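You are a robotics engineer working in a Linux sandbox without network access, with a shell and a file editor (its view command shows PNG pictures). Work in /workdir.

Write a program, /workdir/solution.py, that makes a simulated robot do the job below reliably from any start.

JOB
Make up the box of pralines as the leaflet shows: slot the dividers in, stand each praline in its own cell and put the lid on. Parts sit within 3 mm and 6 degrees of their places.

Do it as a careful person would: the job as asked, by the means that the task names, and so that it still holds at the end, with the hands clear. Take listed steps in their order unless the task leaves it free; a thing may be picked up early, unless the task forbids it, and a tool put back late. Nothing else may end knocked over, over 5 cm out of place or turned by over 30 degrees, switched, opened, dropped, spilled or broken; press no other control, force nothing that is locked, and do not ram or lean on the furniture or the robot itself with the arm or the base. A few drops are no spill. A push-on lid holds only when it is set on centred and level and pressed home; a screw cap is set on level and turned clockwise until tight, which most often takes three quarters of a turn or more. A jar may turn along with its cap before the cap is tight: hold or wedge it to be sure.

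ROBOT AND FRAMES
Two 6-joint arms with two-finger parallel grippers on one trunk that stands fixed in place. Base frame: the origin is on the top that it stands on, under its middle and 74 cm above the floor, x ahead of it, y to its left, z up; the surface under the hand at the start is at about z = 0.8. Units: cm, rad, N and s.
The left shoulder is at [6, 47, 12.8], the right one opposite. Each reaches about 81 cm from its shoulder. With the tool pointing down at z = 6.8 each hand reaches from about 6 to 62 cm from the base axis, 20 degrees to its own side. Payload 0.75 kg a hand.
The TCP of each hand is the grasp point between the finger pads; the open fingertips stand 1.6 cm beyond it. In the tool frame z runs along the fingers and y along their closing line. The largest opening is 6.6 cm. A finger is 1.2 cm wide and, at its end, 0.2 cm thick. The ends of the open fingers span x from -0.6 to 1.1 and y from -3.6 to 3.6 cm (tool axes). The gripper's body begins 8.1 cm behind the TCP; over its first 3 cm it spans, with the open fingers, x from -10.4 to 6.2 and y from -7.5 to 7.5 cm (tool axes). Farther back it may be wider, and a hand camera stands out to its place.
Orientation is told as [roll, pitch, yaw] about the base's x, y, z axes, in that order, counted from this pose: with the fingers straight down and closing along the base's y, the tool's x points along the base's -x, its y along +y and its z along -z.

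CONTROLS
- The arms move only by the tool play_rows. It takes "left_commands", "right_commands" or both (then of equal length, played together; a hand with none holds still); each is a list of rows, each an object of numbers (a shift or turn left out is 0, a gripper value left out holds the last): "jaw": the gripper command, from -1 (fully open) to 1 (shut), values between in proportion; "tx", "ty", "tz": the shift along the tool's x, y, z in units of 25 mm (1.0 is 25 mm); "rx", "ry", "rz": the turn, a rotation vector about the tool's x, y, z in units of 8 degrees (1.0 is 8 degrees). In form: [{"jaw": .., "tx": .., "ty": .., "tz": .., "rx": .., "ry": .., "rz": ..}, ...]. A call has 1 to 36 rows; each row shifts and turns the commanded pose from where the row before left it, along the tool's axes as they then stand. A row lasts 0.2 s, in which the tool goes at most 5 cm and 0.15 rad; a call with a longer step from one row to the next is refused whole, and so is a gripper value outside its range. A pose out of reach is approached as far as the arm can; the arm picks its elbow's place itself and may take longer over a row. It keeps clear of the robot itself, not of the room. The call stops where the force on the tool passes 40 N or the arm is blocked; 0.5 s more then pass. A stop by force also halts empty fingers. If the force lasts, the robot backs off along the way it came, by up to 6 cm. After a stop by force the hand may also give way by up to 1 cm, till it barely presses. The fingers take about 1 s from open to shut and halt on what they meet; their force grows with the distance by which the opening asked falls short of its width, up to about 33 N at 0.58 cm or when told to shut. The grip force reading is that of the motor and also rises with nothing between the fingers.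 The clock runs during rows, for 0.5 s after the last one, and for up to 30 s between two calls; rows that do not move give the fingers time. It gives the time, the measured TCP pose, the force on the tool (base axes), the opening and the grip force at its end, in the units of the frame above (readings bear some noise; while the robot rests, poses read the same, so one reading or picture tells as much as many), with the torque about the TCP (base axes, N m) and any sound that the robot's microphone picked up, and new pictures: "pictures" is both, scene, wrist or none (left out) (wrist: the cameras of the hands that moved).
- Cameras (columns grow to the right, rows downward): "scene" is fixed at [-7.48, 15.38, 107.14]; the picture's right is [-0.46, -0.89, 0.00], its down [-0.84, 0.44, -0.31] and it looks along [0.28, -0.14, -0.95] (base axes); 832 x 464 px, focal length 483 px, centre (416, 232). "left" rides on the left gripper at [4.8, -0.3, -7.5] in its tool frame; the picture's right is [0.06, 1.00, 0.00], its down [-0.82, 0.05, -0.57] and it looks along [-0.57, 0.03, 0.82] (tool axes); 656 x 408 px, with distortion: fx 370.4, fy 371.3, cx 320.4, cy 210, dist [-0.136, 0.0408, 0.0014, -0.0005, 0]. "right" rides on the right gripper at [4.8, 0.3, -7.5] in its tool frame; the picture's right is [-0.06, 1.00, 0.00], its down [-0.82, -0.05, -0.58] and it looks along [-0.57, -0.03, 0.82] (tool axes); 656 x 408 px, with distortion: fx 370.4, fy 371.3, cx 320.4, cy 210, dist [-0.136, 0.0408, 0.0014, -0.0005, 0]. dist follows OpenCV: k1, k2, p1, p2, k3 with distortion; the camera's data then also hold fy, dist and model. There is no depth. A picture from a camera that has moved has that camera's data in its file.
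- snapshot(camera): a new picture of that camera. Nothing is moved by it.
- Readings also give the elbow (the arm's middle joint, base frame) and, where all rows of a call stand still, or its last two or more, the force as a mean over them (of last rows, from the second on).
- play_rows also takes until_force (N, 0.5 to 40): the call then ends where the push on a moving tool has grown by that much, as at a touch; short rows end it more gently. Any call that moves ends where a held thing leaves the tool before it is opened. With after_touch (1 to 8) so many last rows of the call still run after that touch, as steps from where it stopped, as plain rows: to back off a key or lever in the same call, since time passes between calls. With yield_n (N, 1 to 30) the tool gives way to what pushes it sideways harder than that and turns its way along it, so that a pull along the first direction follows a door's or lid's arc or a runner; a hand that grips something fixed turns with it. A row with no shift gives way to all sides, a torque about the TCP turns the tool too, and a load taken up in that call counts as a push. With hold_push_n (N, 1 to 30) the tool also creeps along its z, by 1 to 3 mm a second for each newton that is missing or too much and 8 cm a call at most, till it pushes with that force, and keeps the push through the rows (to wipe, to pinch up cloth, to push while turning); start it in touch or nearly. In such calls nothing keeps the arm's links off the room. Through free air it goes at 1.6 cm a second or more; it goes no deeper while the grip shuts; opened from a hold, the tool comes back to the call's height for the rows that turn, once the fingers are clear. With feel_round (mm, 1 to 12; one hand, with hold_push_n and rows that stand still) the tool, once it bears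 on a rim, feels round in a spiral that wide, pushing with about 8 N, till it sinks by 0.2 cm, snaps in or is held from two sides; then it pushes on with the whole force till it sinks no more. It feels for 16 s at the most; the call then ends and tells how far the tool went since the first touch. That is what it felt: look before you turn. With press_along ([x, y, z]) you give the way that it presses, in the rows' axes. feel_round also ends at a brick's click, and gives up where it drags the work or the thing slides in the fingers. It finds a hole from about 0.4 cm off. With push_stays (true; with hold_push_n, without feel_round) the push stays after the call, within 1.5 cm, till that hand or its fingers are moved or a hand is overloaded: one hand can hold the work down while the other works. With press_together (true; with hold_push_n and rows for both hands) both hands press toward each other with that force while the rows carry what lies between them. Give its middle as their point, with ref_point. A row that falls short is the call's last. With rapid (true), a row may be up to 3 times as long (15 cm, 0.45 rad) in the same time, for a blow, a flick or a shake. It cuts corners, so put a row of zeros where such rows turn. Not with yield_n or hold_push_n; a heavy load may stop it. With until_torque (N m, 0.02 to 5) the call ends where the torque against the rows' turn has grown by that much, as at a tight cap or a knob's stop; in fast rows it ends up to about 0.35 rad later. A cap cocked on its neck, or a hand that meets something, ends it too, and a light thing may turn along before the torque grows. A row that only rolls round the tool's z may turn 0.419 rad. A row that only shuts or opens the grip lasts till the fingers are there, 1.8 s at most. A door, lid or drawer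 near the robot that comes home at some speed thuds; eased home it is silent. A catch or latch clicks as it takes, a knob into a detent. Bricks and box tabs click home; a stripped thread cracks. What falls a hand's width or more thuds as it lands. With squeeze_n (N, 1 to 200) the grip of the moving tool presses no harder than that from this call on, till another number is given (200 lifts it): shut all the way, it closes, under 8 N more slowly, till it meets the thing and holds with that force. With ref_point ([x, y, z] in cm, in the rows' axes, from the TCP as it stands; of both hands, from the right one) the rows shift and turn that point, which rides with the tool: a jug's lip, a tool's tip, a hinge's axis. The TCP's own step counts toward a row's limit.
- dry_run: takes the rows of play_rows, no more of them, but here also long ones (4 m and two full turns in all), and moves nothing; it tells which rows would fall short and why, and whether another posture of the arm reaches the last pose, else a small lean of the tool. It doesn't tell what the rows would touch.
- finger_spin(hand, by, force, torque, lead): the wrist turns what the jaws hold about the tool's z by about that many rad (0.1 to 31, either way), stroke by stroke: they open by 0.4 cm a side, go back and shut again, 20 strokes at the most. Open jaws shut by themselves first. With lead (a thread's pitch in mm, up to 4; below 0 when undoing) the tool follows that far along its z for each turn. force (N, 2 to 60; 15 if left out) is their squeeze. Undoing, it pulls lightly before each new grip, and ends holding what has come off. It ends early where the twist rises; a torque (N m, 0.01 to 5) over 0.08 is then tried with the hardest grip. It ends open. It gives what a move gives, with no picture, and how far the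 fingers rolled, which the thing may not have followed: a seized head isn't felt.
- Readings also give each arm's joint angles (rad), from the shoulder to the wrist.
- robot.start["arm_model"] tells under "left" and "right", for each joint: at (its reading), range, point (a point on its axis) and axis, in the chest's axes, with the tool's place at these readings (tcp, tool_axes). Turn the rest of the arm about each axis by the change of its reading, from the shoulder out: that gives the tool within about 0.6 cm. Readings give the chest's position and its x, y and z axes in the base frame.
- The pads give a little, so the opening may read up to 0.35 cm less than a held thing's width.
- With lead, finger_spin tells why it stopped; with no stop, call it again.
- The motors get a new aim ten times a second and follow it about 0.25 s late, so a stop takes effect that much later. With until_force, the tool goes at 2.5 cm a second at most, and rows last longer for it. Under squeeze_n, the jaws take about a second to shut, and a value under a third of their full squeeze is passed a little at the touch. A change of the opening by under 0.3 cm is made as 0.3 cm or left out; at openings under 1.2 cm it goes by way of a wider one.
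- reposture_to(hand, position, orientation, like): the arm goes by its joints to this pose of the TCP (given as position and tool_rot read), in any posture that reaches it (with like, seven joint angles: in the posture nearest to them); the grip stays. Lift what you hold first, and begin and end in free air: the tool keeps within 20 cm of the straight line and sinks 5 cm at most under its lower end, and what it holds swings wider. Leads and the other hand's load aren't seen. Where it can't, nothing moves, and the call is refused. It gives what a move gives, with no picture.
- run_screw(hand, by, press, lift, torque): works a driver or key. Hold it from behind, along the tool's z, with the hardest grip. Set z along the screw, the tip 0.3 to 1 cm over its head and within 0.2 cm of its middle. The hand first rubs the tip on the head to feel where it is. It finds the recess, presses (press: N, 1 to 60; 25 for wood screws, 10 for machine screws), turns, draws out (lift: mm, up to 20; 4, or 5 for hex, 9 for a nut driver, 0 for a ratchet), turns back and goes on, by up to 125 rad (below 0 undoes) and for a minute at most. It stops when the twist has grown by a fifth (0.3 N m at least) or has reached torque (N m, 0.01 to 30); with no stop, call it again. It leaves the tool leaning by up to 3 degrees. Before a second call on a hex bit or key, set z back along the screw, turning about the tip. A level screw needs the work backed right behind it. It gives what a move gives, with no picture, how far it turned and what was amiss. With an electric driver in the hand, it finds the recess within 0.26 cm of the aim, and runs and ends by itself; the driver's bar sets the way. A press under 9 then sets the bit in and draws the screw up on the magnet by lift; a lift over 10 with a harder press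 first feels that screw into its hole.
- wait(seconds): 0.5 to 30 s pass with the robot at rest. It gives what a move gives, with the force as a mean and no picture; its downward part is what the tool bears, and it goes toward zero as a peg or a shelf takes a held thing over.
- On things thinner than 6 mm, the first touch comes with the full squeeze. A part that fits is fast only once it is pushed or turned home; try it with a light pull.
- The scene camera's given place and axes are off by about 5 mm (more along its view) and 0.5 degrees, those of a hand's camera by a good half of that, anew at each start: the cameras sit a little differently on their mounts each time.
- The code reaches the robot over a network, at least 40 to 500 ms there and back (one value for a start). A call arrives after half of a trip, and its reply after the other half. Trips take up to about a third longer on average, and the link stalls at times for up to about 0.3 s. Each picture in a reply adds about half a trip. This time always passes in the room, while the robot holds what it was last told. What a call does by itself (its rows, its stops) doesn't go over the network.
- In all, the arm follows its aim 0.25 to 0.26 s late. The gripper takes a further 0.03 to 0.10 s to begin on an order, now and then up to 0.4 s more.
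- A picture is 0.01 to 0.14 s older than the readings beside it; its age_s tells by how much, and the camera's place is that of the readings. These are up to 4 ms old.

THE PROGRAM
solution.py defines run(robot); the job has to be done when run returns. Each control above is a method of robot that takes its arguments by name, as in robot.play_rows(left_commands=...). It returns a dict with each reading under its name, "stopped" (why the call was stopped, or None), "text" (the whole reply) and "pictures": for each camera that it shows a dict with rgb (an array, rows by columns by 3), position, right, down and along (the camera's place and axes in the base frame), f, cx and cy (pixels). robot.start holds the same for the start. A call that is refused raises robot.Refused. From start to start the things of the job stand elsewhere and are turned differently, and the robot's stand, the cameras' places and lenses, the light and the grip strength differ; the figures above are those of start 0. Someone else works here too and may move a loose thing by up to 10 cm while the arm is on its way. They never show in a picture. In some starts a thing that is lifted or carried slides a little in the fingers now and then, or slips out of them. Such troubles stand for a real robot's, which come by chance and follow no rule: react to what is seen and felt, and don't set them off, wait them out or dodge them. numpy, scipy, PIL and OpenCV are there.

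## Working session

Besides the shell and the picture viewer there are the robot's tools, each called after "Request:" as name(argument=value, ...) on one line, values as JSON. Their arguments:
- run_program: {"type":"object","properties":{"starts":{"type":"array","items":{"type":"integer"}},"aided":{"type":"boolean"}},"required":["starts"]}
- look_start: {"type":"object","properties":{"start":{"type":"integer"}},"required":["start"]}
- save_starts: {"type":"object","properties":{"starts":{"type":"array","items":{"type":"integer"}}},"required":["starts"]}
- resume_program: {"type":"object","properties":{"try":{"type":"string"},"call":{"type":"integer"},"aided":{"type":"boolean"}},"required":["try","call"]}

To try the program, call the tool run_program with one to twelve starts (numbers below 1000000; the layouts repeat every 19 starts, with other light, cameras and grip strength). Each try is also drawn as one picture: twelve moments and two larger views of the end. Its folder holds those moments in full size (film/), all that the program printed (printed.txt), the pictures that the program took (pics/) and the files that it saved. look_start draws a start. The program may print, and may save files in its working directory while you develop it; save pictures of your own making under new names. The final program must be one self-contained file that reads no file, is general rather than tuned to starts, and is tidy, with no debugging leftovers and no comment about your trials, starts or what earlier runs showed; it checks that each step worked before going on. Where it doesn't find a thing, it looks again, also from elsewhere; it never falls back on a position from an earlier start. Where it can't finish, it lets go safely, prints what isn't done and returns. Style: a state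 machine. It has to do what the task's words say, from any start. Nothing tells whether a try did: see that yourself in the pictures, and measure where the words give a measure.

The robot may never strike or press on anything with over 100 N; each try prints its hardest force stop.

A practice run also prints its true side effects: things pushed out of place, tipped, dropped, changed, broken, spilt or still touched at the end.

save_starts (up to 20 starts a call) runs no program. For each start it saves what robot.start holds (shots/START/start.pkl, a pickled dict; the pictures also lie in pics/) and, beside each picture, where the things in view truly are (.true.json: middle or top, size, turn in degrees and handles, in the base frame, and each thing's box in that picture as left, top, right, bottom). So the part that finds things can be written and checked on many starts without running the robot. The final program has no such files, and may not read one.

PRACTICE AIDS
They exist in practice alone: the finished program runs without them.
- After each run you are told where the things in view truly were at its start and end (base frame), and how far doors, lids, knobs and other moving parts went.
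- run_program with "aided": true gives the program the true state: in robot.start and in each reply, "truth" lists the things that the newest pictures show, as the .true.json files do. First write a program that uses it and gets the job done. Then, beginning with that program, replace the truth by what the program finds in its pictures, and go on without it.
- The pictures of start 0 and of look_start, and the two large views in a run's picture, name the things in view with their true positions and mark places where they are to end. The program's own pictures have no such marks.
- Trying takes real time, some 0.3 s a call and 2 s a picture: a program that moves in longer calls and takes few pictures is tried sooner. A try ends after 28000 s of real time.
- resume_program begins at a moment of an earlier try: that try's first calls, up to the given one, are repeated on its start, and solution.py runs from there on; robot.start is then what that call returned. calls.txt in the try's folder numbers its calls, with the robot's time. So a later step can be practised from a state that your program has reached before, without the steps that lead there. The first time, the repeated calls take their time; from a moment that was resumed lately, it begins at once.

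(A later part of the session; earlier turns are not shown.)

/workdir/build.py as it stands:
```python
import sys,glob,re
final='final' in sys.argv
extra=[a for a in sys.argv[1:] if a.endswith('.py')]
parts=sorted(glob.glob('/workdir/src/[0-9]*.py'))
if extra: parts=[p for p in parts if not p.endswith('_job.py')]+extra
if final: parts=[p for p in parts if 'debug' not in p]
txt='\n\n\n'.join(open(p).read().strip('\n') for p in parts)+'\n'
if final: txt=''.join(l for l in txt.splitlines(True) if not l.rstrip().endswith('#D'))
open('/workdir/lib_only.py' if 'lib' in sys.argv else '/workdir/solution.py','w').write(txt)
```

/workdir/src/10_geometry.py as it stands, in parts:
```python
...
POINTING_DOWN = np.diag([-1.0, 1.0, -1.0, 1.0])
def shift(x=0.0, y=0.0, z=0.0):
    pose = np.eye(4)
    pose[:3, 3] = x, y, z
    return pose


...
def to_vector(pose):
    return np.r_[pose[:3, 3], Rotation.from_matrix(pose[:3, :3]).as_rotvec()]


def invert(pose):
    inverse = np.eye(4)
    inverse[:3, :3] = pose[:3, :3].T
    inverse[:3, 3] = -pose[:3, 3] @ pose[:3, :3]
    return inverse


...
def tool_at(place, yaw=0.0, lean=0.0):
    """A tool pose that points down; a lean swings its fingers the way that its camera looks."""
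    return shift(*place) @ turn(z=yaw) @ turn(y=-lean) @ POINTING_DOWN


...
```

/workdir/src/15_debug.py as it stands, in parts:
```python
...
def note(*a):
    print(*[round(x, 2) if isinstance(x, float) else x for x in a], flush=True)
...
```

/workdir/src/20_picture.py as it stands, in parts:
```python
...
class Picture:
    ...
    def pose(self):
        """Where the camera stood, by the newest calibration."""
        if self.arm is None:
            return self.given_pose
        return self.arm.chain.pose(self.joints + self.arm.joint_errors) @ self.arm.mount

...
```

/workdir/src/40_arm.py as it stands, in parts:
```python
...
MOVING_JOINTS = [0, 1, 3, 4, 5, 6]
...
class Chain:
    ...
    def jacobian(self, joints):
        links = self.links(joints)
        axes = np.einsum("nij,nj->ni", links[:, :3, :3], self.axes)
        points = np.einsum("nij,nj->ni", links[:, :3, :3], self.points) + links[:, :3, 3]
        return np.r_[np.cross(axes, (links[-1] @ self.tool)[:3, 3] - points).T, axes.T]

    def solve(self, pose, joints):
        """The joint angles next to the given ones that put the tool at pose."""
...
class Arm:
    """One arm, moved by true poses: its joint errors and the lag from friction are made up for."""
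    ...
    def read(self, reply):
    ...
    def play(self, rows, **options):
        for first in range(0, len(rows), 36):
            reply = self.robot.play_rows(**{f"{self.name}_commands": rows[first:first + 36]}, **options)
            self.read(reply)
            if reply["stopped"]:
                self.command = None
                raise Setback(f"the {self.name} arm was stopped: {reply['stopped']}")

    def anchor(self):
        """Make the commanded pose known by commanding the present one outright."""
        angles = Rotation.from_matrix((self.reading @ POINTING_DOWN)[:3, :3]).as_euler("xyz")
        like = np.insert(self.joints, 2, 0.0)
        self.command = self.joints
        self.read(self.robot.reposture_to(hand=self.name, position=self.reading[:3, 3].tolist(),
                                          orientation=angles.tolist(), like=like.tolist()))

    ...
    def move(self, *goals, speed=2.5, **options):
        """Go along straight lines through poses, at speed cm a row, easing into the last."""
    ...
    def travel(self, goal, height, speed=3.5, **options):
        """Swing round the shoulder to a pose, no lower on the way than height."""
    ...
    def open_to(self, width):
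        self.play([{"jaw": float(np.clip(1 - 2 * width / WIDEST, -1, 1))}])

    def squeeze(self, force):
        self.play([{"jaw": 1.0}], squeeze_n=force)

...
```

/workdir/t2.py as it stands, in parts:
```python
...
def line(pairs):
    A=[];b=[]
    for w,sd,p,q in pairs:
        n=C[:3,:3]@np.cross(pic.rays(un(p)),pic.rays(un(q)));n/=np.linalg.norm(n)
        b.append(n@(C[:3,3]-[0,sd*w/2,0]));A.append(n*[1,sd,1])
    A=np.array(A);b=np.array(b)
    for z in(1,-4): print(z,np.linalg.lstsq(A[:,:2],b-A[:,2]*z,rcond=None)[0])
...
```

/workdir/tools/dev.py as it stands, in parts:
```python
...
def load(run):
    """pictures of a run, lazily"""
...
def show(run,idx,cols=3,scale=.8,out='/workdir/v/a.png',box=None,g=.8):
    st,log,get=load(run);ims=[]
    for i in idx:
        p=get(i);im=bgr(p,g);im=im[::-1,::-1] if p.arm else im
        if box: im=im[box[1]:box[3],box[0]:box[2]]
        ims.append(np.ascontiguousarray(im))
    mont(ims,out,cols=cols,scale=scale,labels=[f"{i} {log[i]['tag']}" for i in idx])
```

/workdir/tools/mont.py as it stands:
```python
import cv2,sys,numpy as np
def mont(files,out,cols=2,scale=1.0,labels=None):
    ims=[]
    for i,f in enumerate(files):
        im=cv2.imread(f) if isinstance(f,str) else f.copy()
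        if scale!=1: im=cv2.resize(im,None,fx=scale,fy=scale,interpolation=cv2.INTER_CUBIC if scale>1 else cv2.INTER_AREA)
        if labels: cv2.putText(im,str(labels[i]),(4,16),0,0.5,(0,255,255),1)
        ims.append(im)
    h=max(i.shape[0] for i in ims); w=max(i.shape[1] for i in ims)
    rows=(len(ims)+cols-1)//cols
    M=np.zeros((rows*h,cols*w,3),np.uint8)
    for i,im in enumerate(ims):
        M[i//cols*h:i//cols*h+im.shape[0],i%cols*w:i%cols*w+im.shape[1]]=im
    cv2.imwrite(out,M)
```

```bash
cd /workdir; cat > exp2.py <<'E'
def raw(a, cmds, rest=0, **k):
    rows=[]
    for c in cmds:
        step = to_vector(invert(a.chain.pose(a.command)) @ a.chain.pose(c))
        rows.append(dict(zip(("tx", "ty", "tz", "rx", "ry", "rz"), (step / np.repeat([2.5, np.radians(8)], 3)).tolist()))); a.command=c
    a.play(rows+[{}]*rest, **k)
def run(robot):
    a=Arm(robot,'left'); out={}
    a.travel(tool_at((30,12,12),-np.pi/2),12); q0=a.command.copy()
    def log(k): out.setdefault(k,[]).append((a.command-q0,a.joints-q0))
    log('ramp')
    for d in [1]*30+[-1]*45+[1]*40: raw(a,[a.command+d*.001]); log('ramp')
    for k in range(3): raw(a,[],rest=3); log('ramp')
    rng=np.random.default_rng(0); log('jump')
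    for k in range(60): raw(a,[q0+rng.uniform(-1,1,6)*np.array([12,25,20,12,12,12])/1000]); log('jump')
    log('slow')
    for k in range(40): raw(a,np.linspace(a.command,q0+rng.uniform(-1,1,6)*np.array([12,25,20,12,12,12])/1000,7)[1:]); log('slow')
    pickle.dump(out,open('mot.pkl','wb'))
    a.squeeze(200)
    a.travel(tool_at((20,20,4),-np.pi/2),12)
    def rep(t): note(t,a.reading[:3,3],(a.joints-a.command)*1000,a.reply['left_wrist_force'],a.reply['text'][:150].replace('\n',' | '))
    rep('hover')
    for z in (2.5,2,1.5,1,.5,0):
        a.move(tool_at((20,20,z),-np.pi/2),learn=False,speed=.3);rep(z)
    a.move(tool_at((20,20,4),-np.pi/2),learn=False);rep('up')
    a.move(tool_at((20,20,0),-np.pi/2),learn=False,speed=.5);rep('down')
    a.open_to(1.3);rep('open')
    a.move(tool_at((20,20,4),-np.pi/2),learn=False);rep('up')
    a.anchor();rep('anchor')
    a.move(tool_at((20,20,6),-np.pi/2),learn=False);rep('up')
    print(a.reply['text'])
    print(robot.dry_run(left_commands=[{'tx':1.}])['text'])
E
python3 build.py exp2.py
```

```text
(no output)
```

Request:
run_program(starts=[2])

```text
start 2: the program crashed; ended at 250 s after 228 calls; force stops 1, the hardest at 52 N; side effects: none; picture: runs/007_start2/film.png
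truly, at the start (base frame, cm): long divider middle [20.9, 36.0, 1.7], turned -90.0 degrees; long divider middle [23.7, 36.0, 1.7], turned -90.0 degrees; short divider middle [26.5, 36.0, 1.7], turned -90.0 degrees; short divider middle [29.3, 36.0, 1.7], turned -90.0 degrees; short divider middle [32.1, 36.0, 1.7], turned -90.0 degrees; dark praline middle [49.1, 1.4, 1.2], turned -140.0 degrees; dark praline middle [42.7, -35.0, 1.2], turned 162.0 degrees; dark praline middle [43.4, -9.4, 1.2], turned 29.0 degrees; dark praline middle [35.5, -26.6, 2.6], turned 141.0 degrees; cherry praline middle [35.4, -14.7, 2.7], turned 142.0 degrees; cherry praline middle [19.2, -9.7, 1.3], turned -171.0 degrees; cherry praline middle [12.3, -5.3, 1.3], turned 55.0 degrees; cherry praline middle [12.5, -17.6, 1.3], turned -17.0 degrees; pistachio praline middle [32.0, -6.8, 2.6], turned 147.0 degrees; pistachio praline middle [18.9, -21.5, 1.2], turned 102.0 degrees; layered praline middle [43.9, -2.4, 1.2], turned 8.0 degrees
truly, at the end (base frame, cm): short divider middle [26.5, 36.0, 1.7], turned -90.0 degrees; short divider middle [29.3, 36.0, 1.7], turned -90.0 degrees; short divider middle [32.1, 36.0, 1.7], turned -90.0 degrees; dark praline middle [49.1, 1.4, 1.2], turned -140.0 degrees; dark praline middle [42.7, -35.0, 1.2], turned 162.0 degrees; dark praline middle [43.4, -9.4, 1.2], turned 29.0 degrees; dark praline middle [35.5, -26.6, 2.6], turned 141.0 degrees; cherry praline middle [35.4, -14.7, 2.7], turned 142.0 degrees; cherry praline middle [19.2, -9.7, 1.3], turned -171.0 degrees; cherry praline middle [12.3, -5.3, 1.3], turned 55.0 degrees; cherry praline middle [12.5, -17.6, 1.3], turned -17.0 degrees; pistachio praline middle [32.0, -6.8, 2.6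], turned 147.0 degrees; pistachio praline middle [18.9, -21.5, 1.2], turned 102.0 degrees; layered praline middle [43.9, -2.4, 1.2], turned 8.0 degrees; layered praline middle [31.9, -37.8, 1.2], turned 93.0 degrees; clear box lid middle [45.0, 46.3, 2.7], turned -104.0 degrees
hover [19.6  20.34  3.8 ] [ 2.07 -6.25  8.48 -1.67  3.25  2.68] [0.5, -1.1, 3.8] clock: 239.0 | left_position: [19.6, 20.34, 3.8] | left_tool_rot: [-0.005, 0.004, -1.566] | left_wrist_force: [0.5, -1.1, 3.8] | left_torque: [0.28, 0.07, -0.
2.5 [19.72 20.15  2.38] [ 8.71 -3.34  7.55  0.98  5.55 16.15] [-1.7, 1.5, 3.2] clock: 241.2 | left_position: [19.72, 20.15, 2.38] | left_tool_rot: [-0.003, 0.005, -1.567] | left_wrist_force: [-1.7, 1.5, 3.2] | left_torque: [0.03, 0.09, 0
2 [19.71 19.92  2.  ] [13.69 -4.14 10.26  0.41  4.86 11.16] [0.0, 0.3, 4.7] clock: 242.9 | left_position: [19.71, 19.92, 2.0] | left_tool_rot: [0.0, 0.0, -1.576] | left_wrist_force: [0.0, 0.3, 4.7] | left_torque: [0.19, 0.15, 0.08] | le
1.5 [19.66 20.1   1.45] [11.93 -5.28  6.86  0.34  6.5   9.68] [1.4, -2.5, 4.0] clock: 244.6 | left_position: [19.66, 20.1, 1.45] | left_tool_rot: [-0.002, 0.004, -1.576] | left_wrist_force: [1.4, -2.5, 4.0] | left_torque: [0.3, 0.18, 0.0
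1 [19.64 20.09  1.32] [ 12.74 -14.66  10.42   0.35  19.75  12.62] [-3.5, 6.7, 21.8] clock: 246.2 | left_position: [19.64, 20.09, 1.32] | left_tool_rot: [-0.002, 0.004, -1.574] | left_wrist_force: [-3.5, 6.7, 21.8] | left_torque: [0.47, 0.21, 
0.5 [19.63 20.09  1.32] [ 12.59 -30.37   1.56   0.4   31.24  16.32] [-4.5, 7.6, 36.9] clock: 248.2 | left_position: [19.63, 20.09, 1.32] | left_tool_rot: [0.0, 0.0, -1.571] | left_wrist_force: [-4.5, 7.6, 36.9] | left_mean force: [-5.12, 8.52, 
Traceback (most recent call last):
  File "solution.py", line 760, in run
    a.move(tool_at((20,20,z),-np.pi/2),learn=False,speed=.3);rep(z)
    ~~~~~~^^^^^^^^^^^^^^^^^^^^^^^^^^^^^^^^^^^^^^^^^^^^^^^^^^
  File "solution.py", line 639, in move
    self.follow(path, **options)
    ~~~~~~~~~~~^^^^^^^^^^^^^^^^^
  File "solution.py", line 620, in follow
    self.play(rows + [{}] * rest)
    ~~~~~~~~~^^^^^^^^^^^^^^^^^^^^
  File "solution.py", line 597, in play
    raise Setback(f"the {self.name} arm was stopped: {reply['stopped']}")
<run_path>.Setback: the left arm was stopped: stopped in row 5 (left hand): the force on the tool passed its limit at 52 N (the readings are from after the stop); the commanded pose is now the measured one
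```

```bash
cd /workdir; cat > tools/plot.py <<'E'
import cv2,numpy as np
def plot(series,w=520,h=330,title='',pts=False):
    im=np.full((h,w,3),255,np.uint8);X=np.concatenate([s[0] for s in series]);Y=np.concatenate([s[1] for s in series])
    x0,x1,y0,y1=X.min(),X.max(),Y.min(),Y.max()
    f=lambda x,y:(int(35+(x-x0)/(x1-x0+1e-9)*(w-45)),int(h-20-(y-y0)/(y1-y0+1e-9)*(h-35)))
    st=lambda r:[s for s in(.01,.02,.05,.1,.2,.5,1,2,5,10,20,50,100,200) if r/s<9][0]
    for y in np.arange(np.ceil(y0/st(y1-y0)),y1/st(y1-y0))*st(y1-y0): cv2.line(im,f(x0,y),f(x1,y),(220,220,220));cv2.putText(im,f'{y:g}',(0,f(x0,y)[1]),0,.35,0)
    for x in np.arange(np.ceil(x0/st(x1-x0)),x1/st(x1-x0))*st(x1-x0): cv2.line(im,f(x,y0),f(x,y1),(220,220,220));cv2.putText(im,f'{x:g}',(f(x,y0)[0]-8,h-5),0,.35,0)
    for s,c in zip(series,[(200,0,0),(0,0,220),(0,150,0),(0,140,200),(150,0,150),(0,0,0)]):
        P=[f(x,y) for x,y in zip(*s)]
        if not pts: cv2.polylines(im,[np.array(P,np.int32)],False,c,1,cv2.LINE_AA)
        for p in P: cv2.circle(im,p,2 if pts else 1,c,-1)
    cv2.putText(im,title,(40,12),0,.45,0);return im
E
cat > t14.py <<'E'
exec(open('tools/dev.py').read());from plot import plot
o=pickle.load(open('runs/007_start2/mot.pkl','rb'));A=np.concatenate([np.array(o[k]) for k in('ramp','jump','slow')])*1000
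n=np.arange(len(A))
mont([plot([(n,A[:,0,j]),(n,A[:,1,j]),(n,A[:,1,j]-A[:,0,j]-40)],w=900,h=330,title=f'j{j}') for j in range(6)],'v/a.png',cols=2)
E
python3 t14.py
```

```text
(no output)
```

View /workdir/v/a.png

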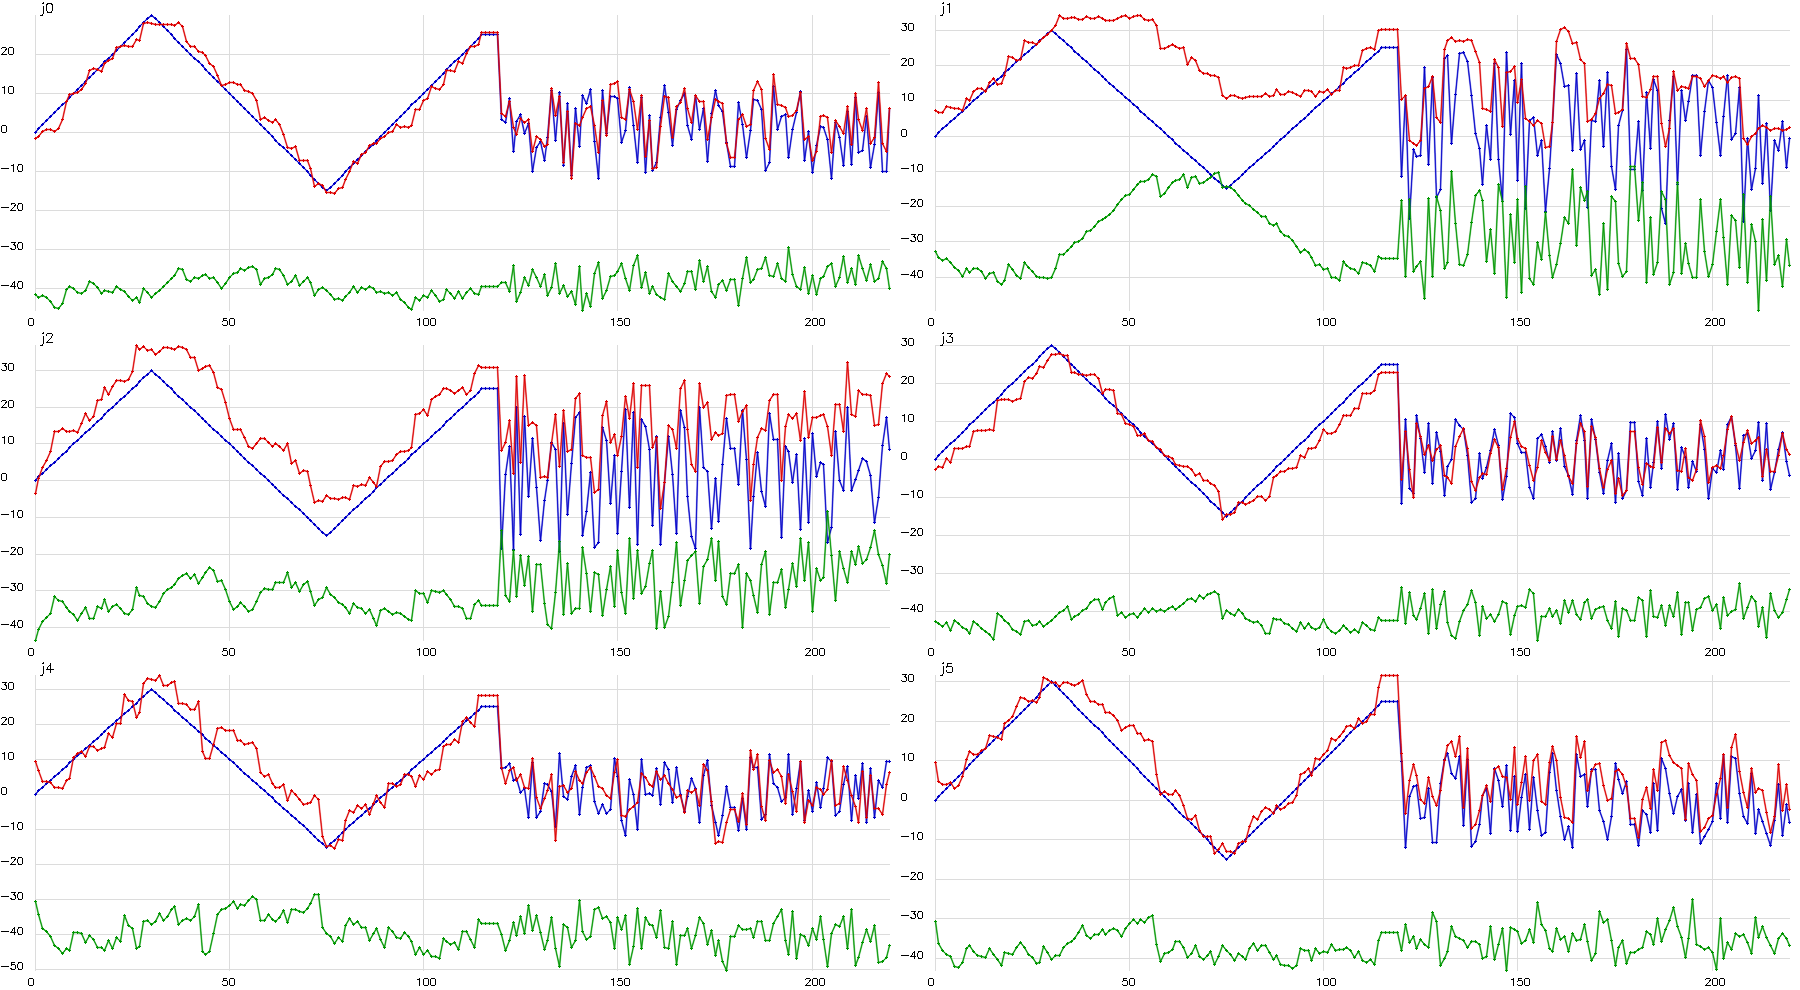

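```bash
cd /workdir; python3 - <<'E'
s=open('exp2.py').read()
s=s[:s.index('def run(')]+'''
def absolute(a,q):
    P=a.chain.pose(q);a.command=q
    a.read(a.robot.reposture_to(hand=a.name,position=P[:3,3].tolist(),orientation=Rotation.from_matrix((P@POINTING_DOWN)[:3,:3]).as_euler('xyz').tolist(),like=np.insert(q,2,0.).tolist()))
def run(robot):
    a=Arm(robot,'left'); out={}
    a.travel(tool_at((30,12,12),-np.pi/2),12); q0=a.command.copy()
    def log(k):
        r=a.reply;F=r.get('left_mean force') or r['left_wrist_force']
        Jm=a.chain.jacobian(a.joints);tau=Jm.T@np.r_[np.array(F)/100,r['left_torque']]
        out.setdefault(k,[]).append((a.command-q0,a.joints-q0,tau,np.array(r['left_joint angles'])[MOVING_JOINTS]-q0,np.r_[r['clock'],F,0,0]))
    for k in range(10): raw(a,[],rest=2); log('rest')
    for k in range(30): raw(a,[a.command+(-1)**k*1e-5]); log('tiny')
    absolute(a,q0)
    for k in range(30): raw(a,[a.command+(-1)**j*2e-4 for j in range(10)]); log('tiny10')
    for k in range(20): absolute(a,q0); log('abs')
    for d in [1]*25+[-1]*35: absolute(a,a.command+d*.001); log('absramp')
    absolute(a,q0)
    for k in range(25):
        q1=a.chain.solve(shift(z=2)@a.chain.pose(q0),q0)
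        raw(a,np.linspace(q0,q1,4)[1:]);raw(a,np.linspace(q1,q0,7)[1:],rest=1); log('updown')
    absolute(a,q0)
    for k in range(25):
        absolute(a,q1);absolute(a,q0); log('absupdown')
    print(a.reply['text'])
    pickle.dump(out,open('mot.pkl','wb'))
'''
open('exp2.py','w').write(s)
E
python3 build.py exp2.py
```

```text
(no output)
```

Request:
run_program(starts=[2])

```text
start 2: the program ran to its end; ended at 322 s after 255 calls; force stops 0; side effects: none; picture: runs/008_start2/film.png
truly, at the start (base frame, cm): long divider middle [20.9, 36.0, 1.7], turned -90.0 degrees; long divider middle [23.7, 36.0, 1.7], turned -90.0 degrees; short divider middle [26.5, 36.0, 1.7], turned -90.0 degrees; short divider middle [29.3, 36.0, 1.7], turned -90.0 degrees; short divider middle [32.1, 36.0, 1.7], turned -90.0 degrees; dark praline middle [49.1, 1.4, 1.2], turned -140.0 degrees; dark praline middle [42.7, -35.0, 1.2], turned 162.0 degrees; dark praline middle [43.4, -9.4, 1.2], turned 29.0 degrees; dark praline middle [35.5, -26.6, 2.6], turned 141.0 degrees; cherry praline middle [35.4, -14.7, 2.7], turned 142.0 degrees; cherry praline middle [19.2, -9.7, 1.3], turned -171.0 degrees; cherry praline middle [12.3, -5.3, 1.3], turned 55.0 degrees; cherry praline middle [12.5, -17.6, 1.3], turned -17.0 degrees; pistachio praline middle [32.0, -6.8, 2.6], turned 147.0 degrees; pistachio praline middle [18.9, -21.5, 1.2], turned 102.0 degrees; layered praline middle [43.9, -2.4, 1.2], turned 8.0 degrees
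truly, at the end (base frame, cm): long divider middle [20.9, 36.0, 1.7], turned -90.0 degrees; long divider middle [23.7, 36.0, 1.7], turned -90.0 degrees; short divider middle [26.5, 36.0, 1.7], turned -90.0 degrees; short divider middle [29.3, 36.0, 1.7], turned -90.0 degrees; short divider middle [32.1, 36.0, 1.7], turned -90.0 degrees; dark praline middle [49.1, 1.4, 1.2], turned -140.0 degrees; dark praline middle [42.7, -35.0, 1.2], turned 162.0 degrees; dark praline middle [43.4, -9.4, 1.2], turned 29.0 degrees; dark praline middle [35.5, -26.6, 2.6], turned 141.0 degrees; cherry praline middle [35.4, -14.7, 2.7], turned 142.0 degrees; cherry praline middle [19.2, -9.7, 1.3], turned -171.0 degrees; cherry praline middle [12.3, -5.3, 1.3], turned 55.0 degrees; cherry praline middle [12.5, -17.6, 1.3], turned -17.0 degrees; pistachio praline middle [32.0, -6.8, 2.6], turned 147.0 degrees; pistachio praline middle [18.9, -21.5, 1.2], turned 102.0 degrees; layered praline middle [43.9, -2.4, 1.2], turned 8.0 degrees
clock: 322.1
left_position: [29.82, 12.25, 11.13]
left_tool_rot: [-0.008, 0.021, -1.581]
left_wrist_force: [1.8, -3.1, 4.8]
left_torque: [0.28, 0.12, -0.02]
left_opening: 6.6
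left_grip_force: 0.0
left_joint angles: [0.972, 0.278, 0.0, 1.595, -0.005, 1.292, -0.609]
left_elbow: [13.9, 35.51, 39.99]
right_position: [32.54, -13.48, 23.93]
right_tool_rot: [-0.012, 0.011, 0.004]
right_wrist_force: [-2.1, -2.2, -2.0]
right_torque: [0.06, -0.2, -0.06]
right_opening: 6.6
right_grip_force: 0.1
right_joint angles: [0.901, 0.253, 0.0, 1.199, 0.002, 1.705, 0.895]
right_elbow: [14.2, -36.58, 40.41]
chest position: [-0.0, 0.01, 12.8]
chest axes: [[1.0, 0.0, 0.0], [0.0, 1.0, 0.0], [0.0, 0.0, 1.0]]
```

```bash
cd /workdir; cat > t14.py <<'E'
exec(open('tools/dev.py').read());from plot import plot
o=pickle.load(open('runs/008_start2/mot.pkl','rb'));A=np.concatenate([np.array(o[k]) for k in o])*1000
print({k:(len(o[k]),round((o[k][-1][4][0]-o[k][0][4][0])/(len(o[k])-1),2)) for k in o})
n=np.arange(len(A))
mont([plot([(n,A[:,0,j]),(n,A[:,1,j]),(n,A[:,2,j]/1000*[5,5,5,15,15,40][j]-30)],w=900,h=330,title=f'j{j}') for j in range(6)],'v/a.png',cols=2)
E
python3 t14.py
```

```text
{'rest': (10, np.float64(1.03)), 'tiny': (30, np.float64(0.84)), 'tiny10': (30, np.float64(2.64)), 'abs': (20, np.float64(0.86)), 'absramp': (60, np.float64(0.85)), 'updown': (25, np.float64(3.29)), 'absupdown': (25, np.float64(1.84))}
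```

View /workdir/v/a.png

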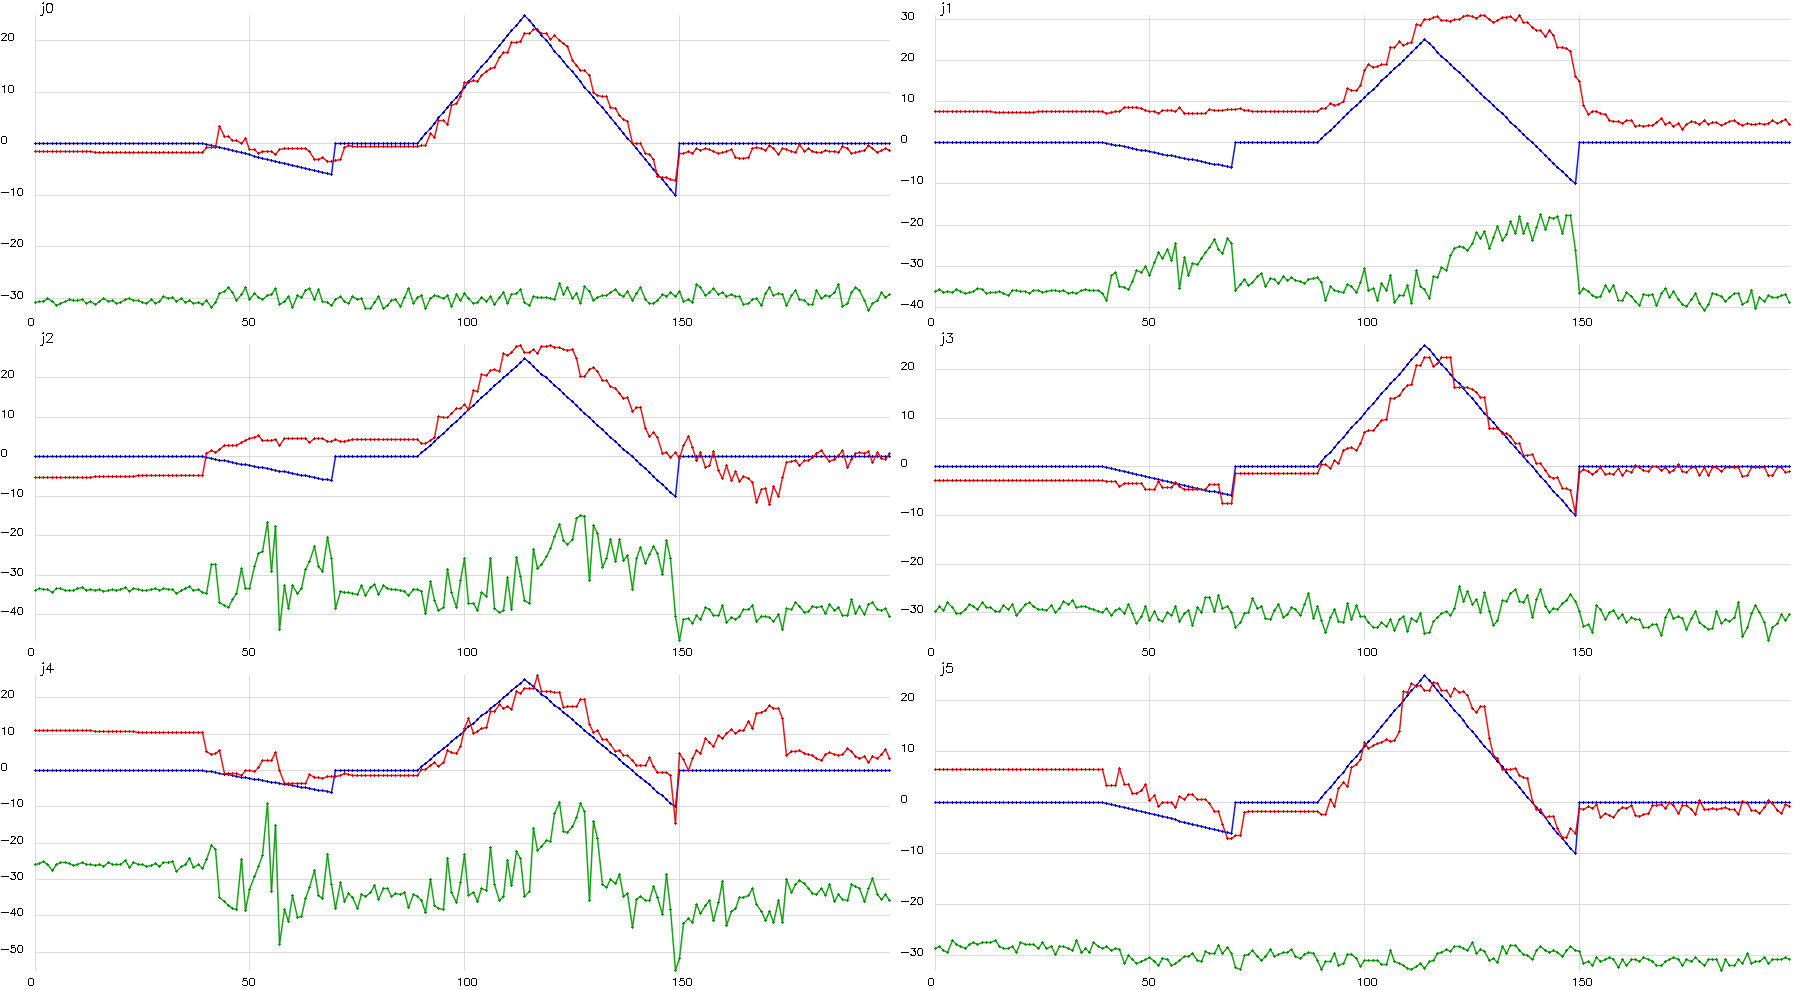

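```bash
cd /workdir
python3 -c "
exec(open('tools/dev.py').read())
show('006_start2',[15,16,17,19,20,21,22,26,28],3,1)"
```

```text
(no output)
```

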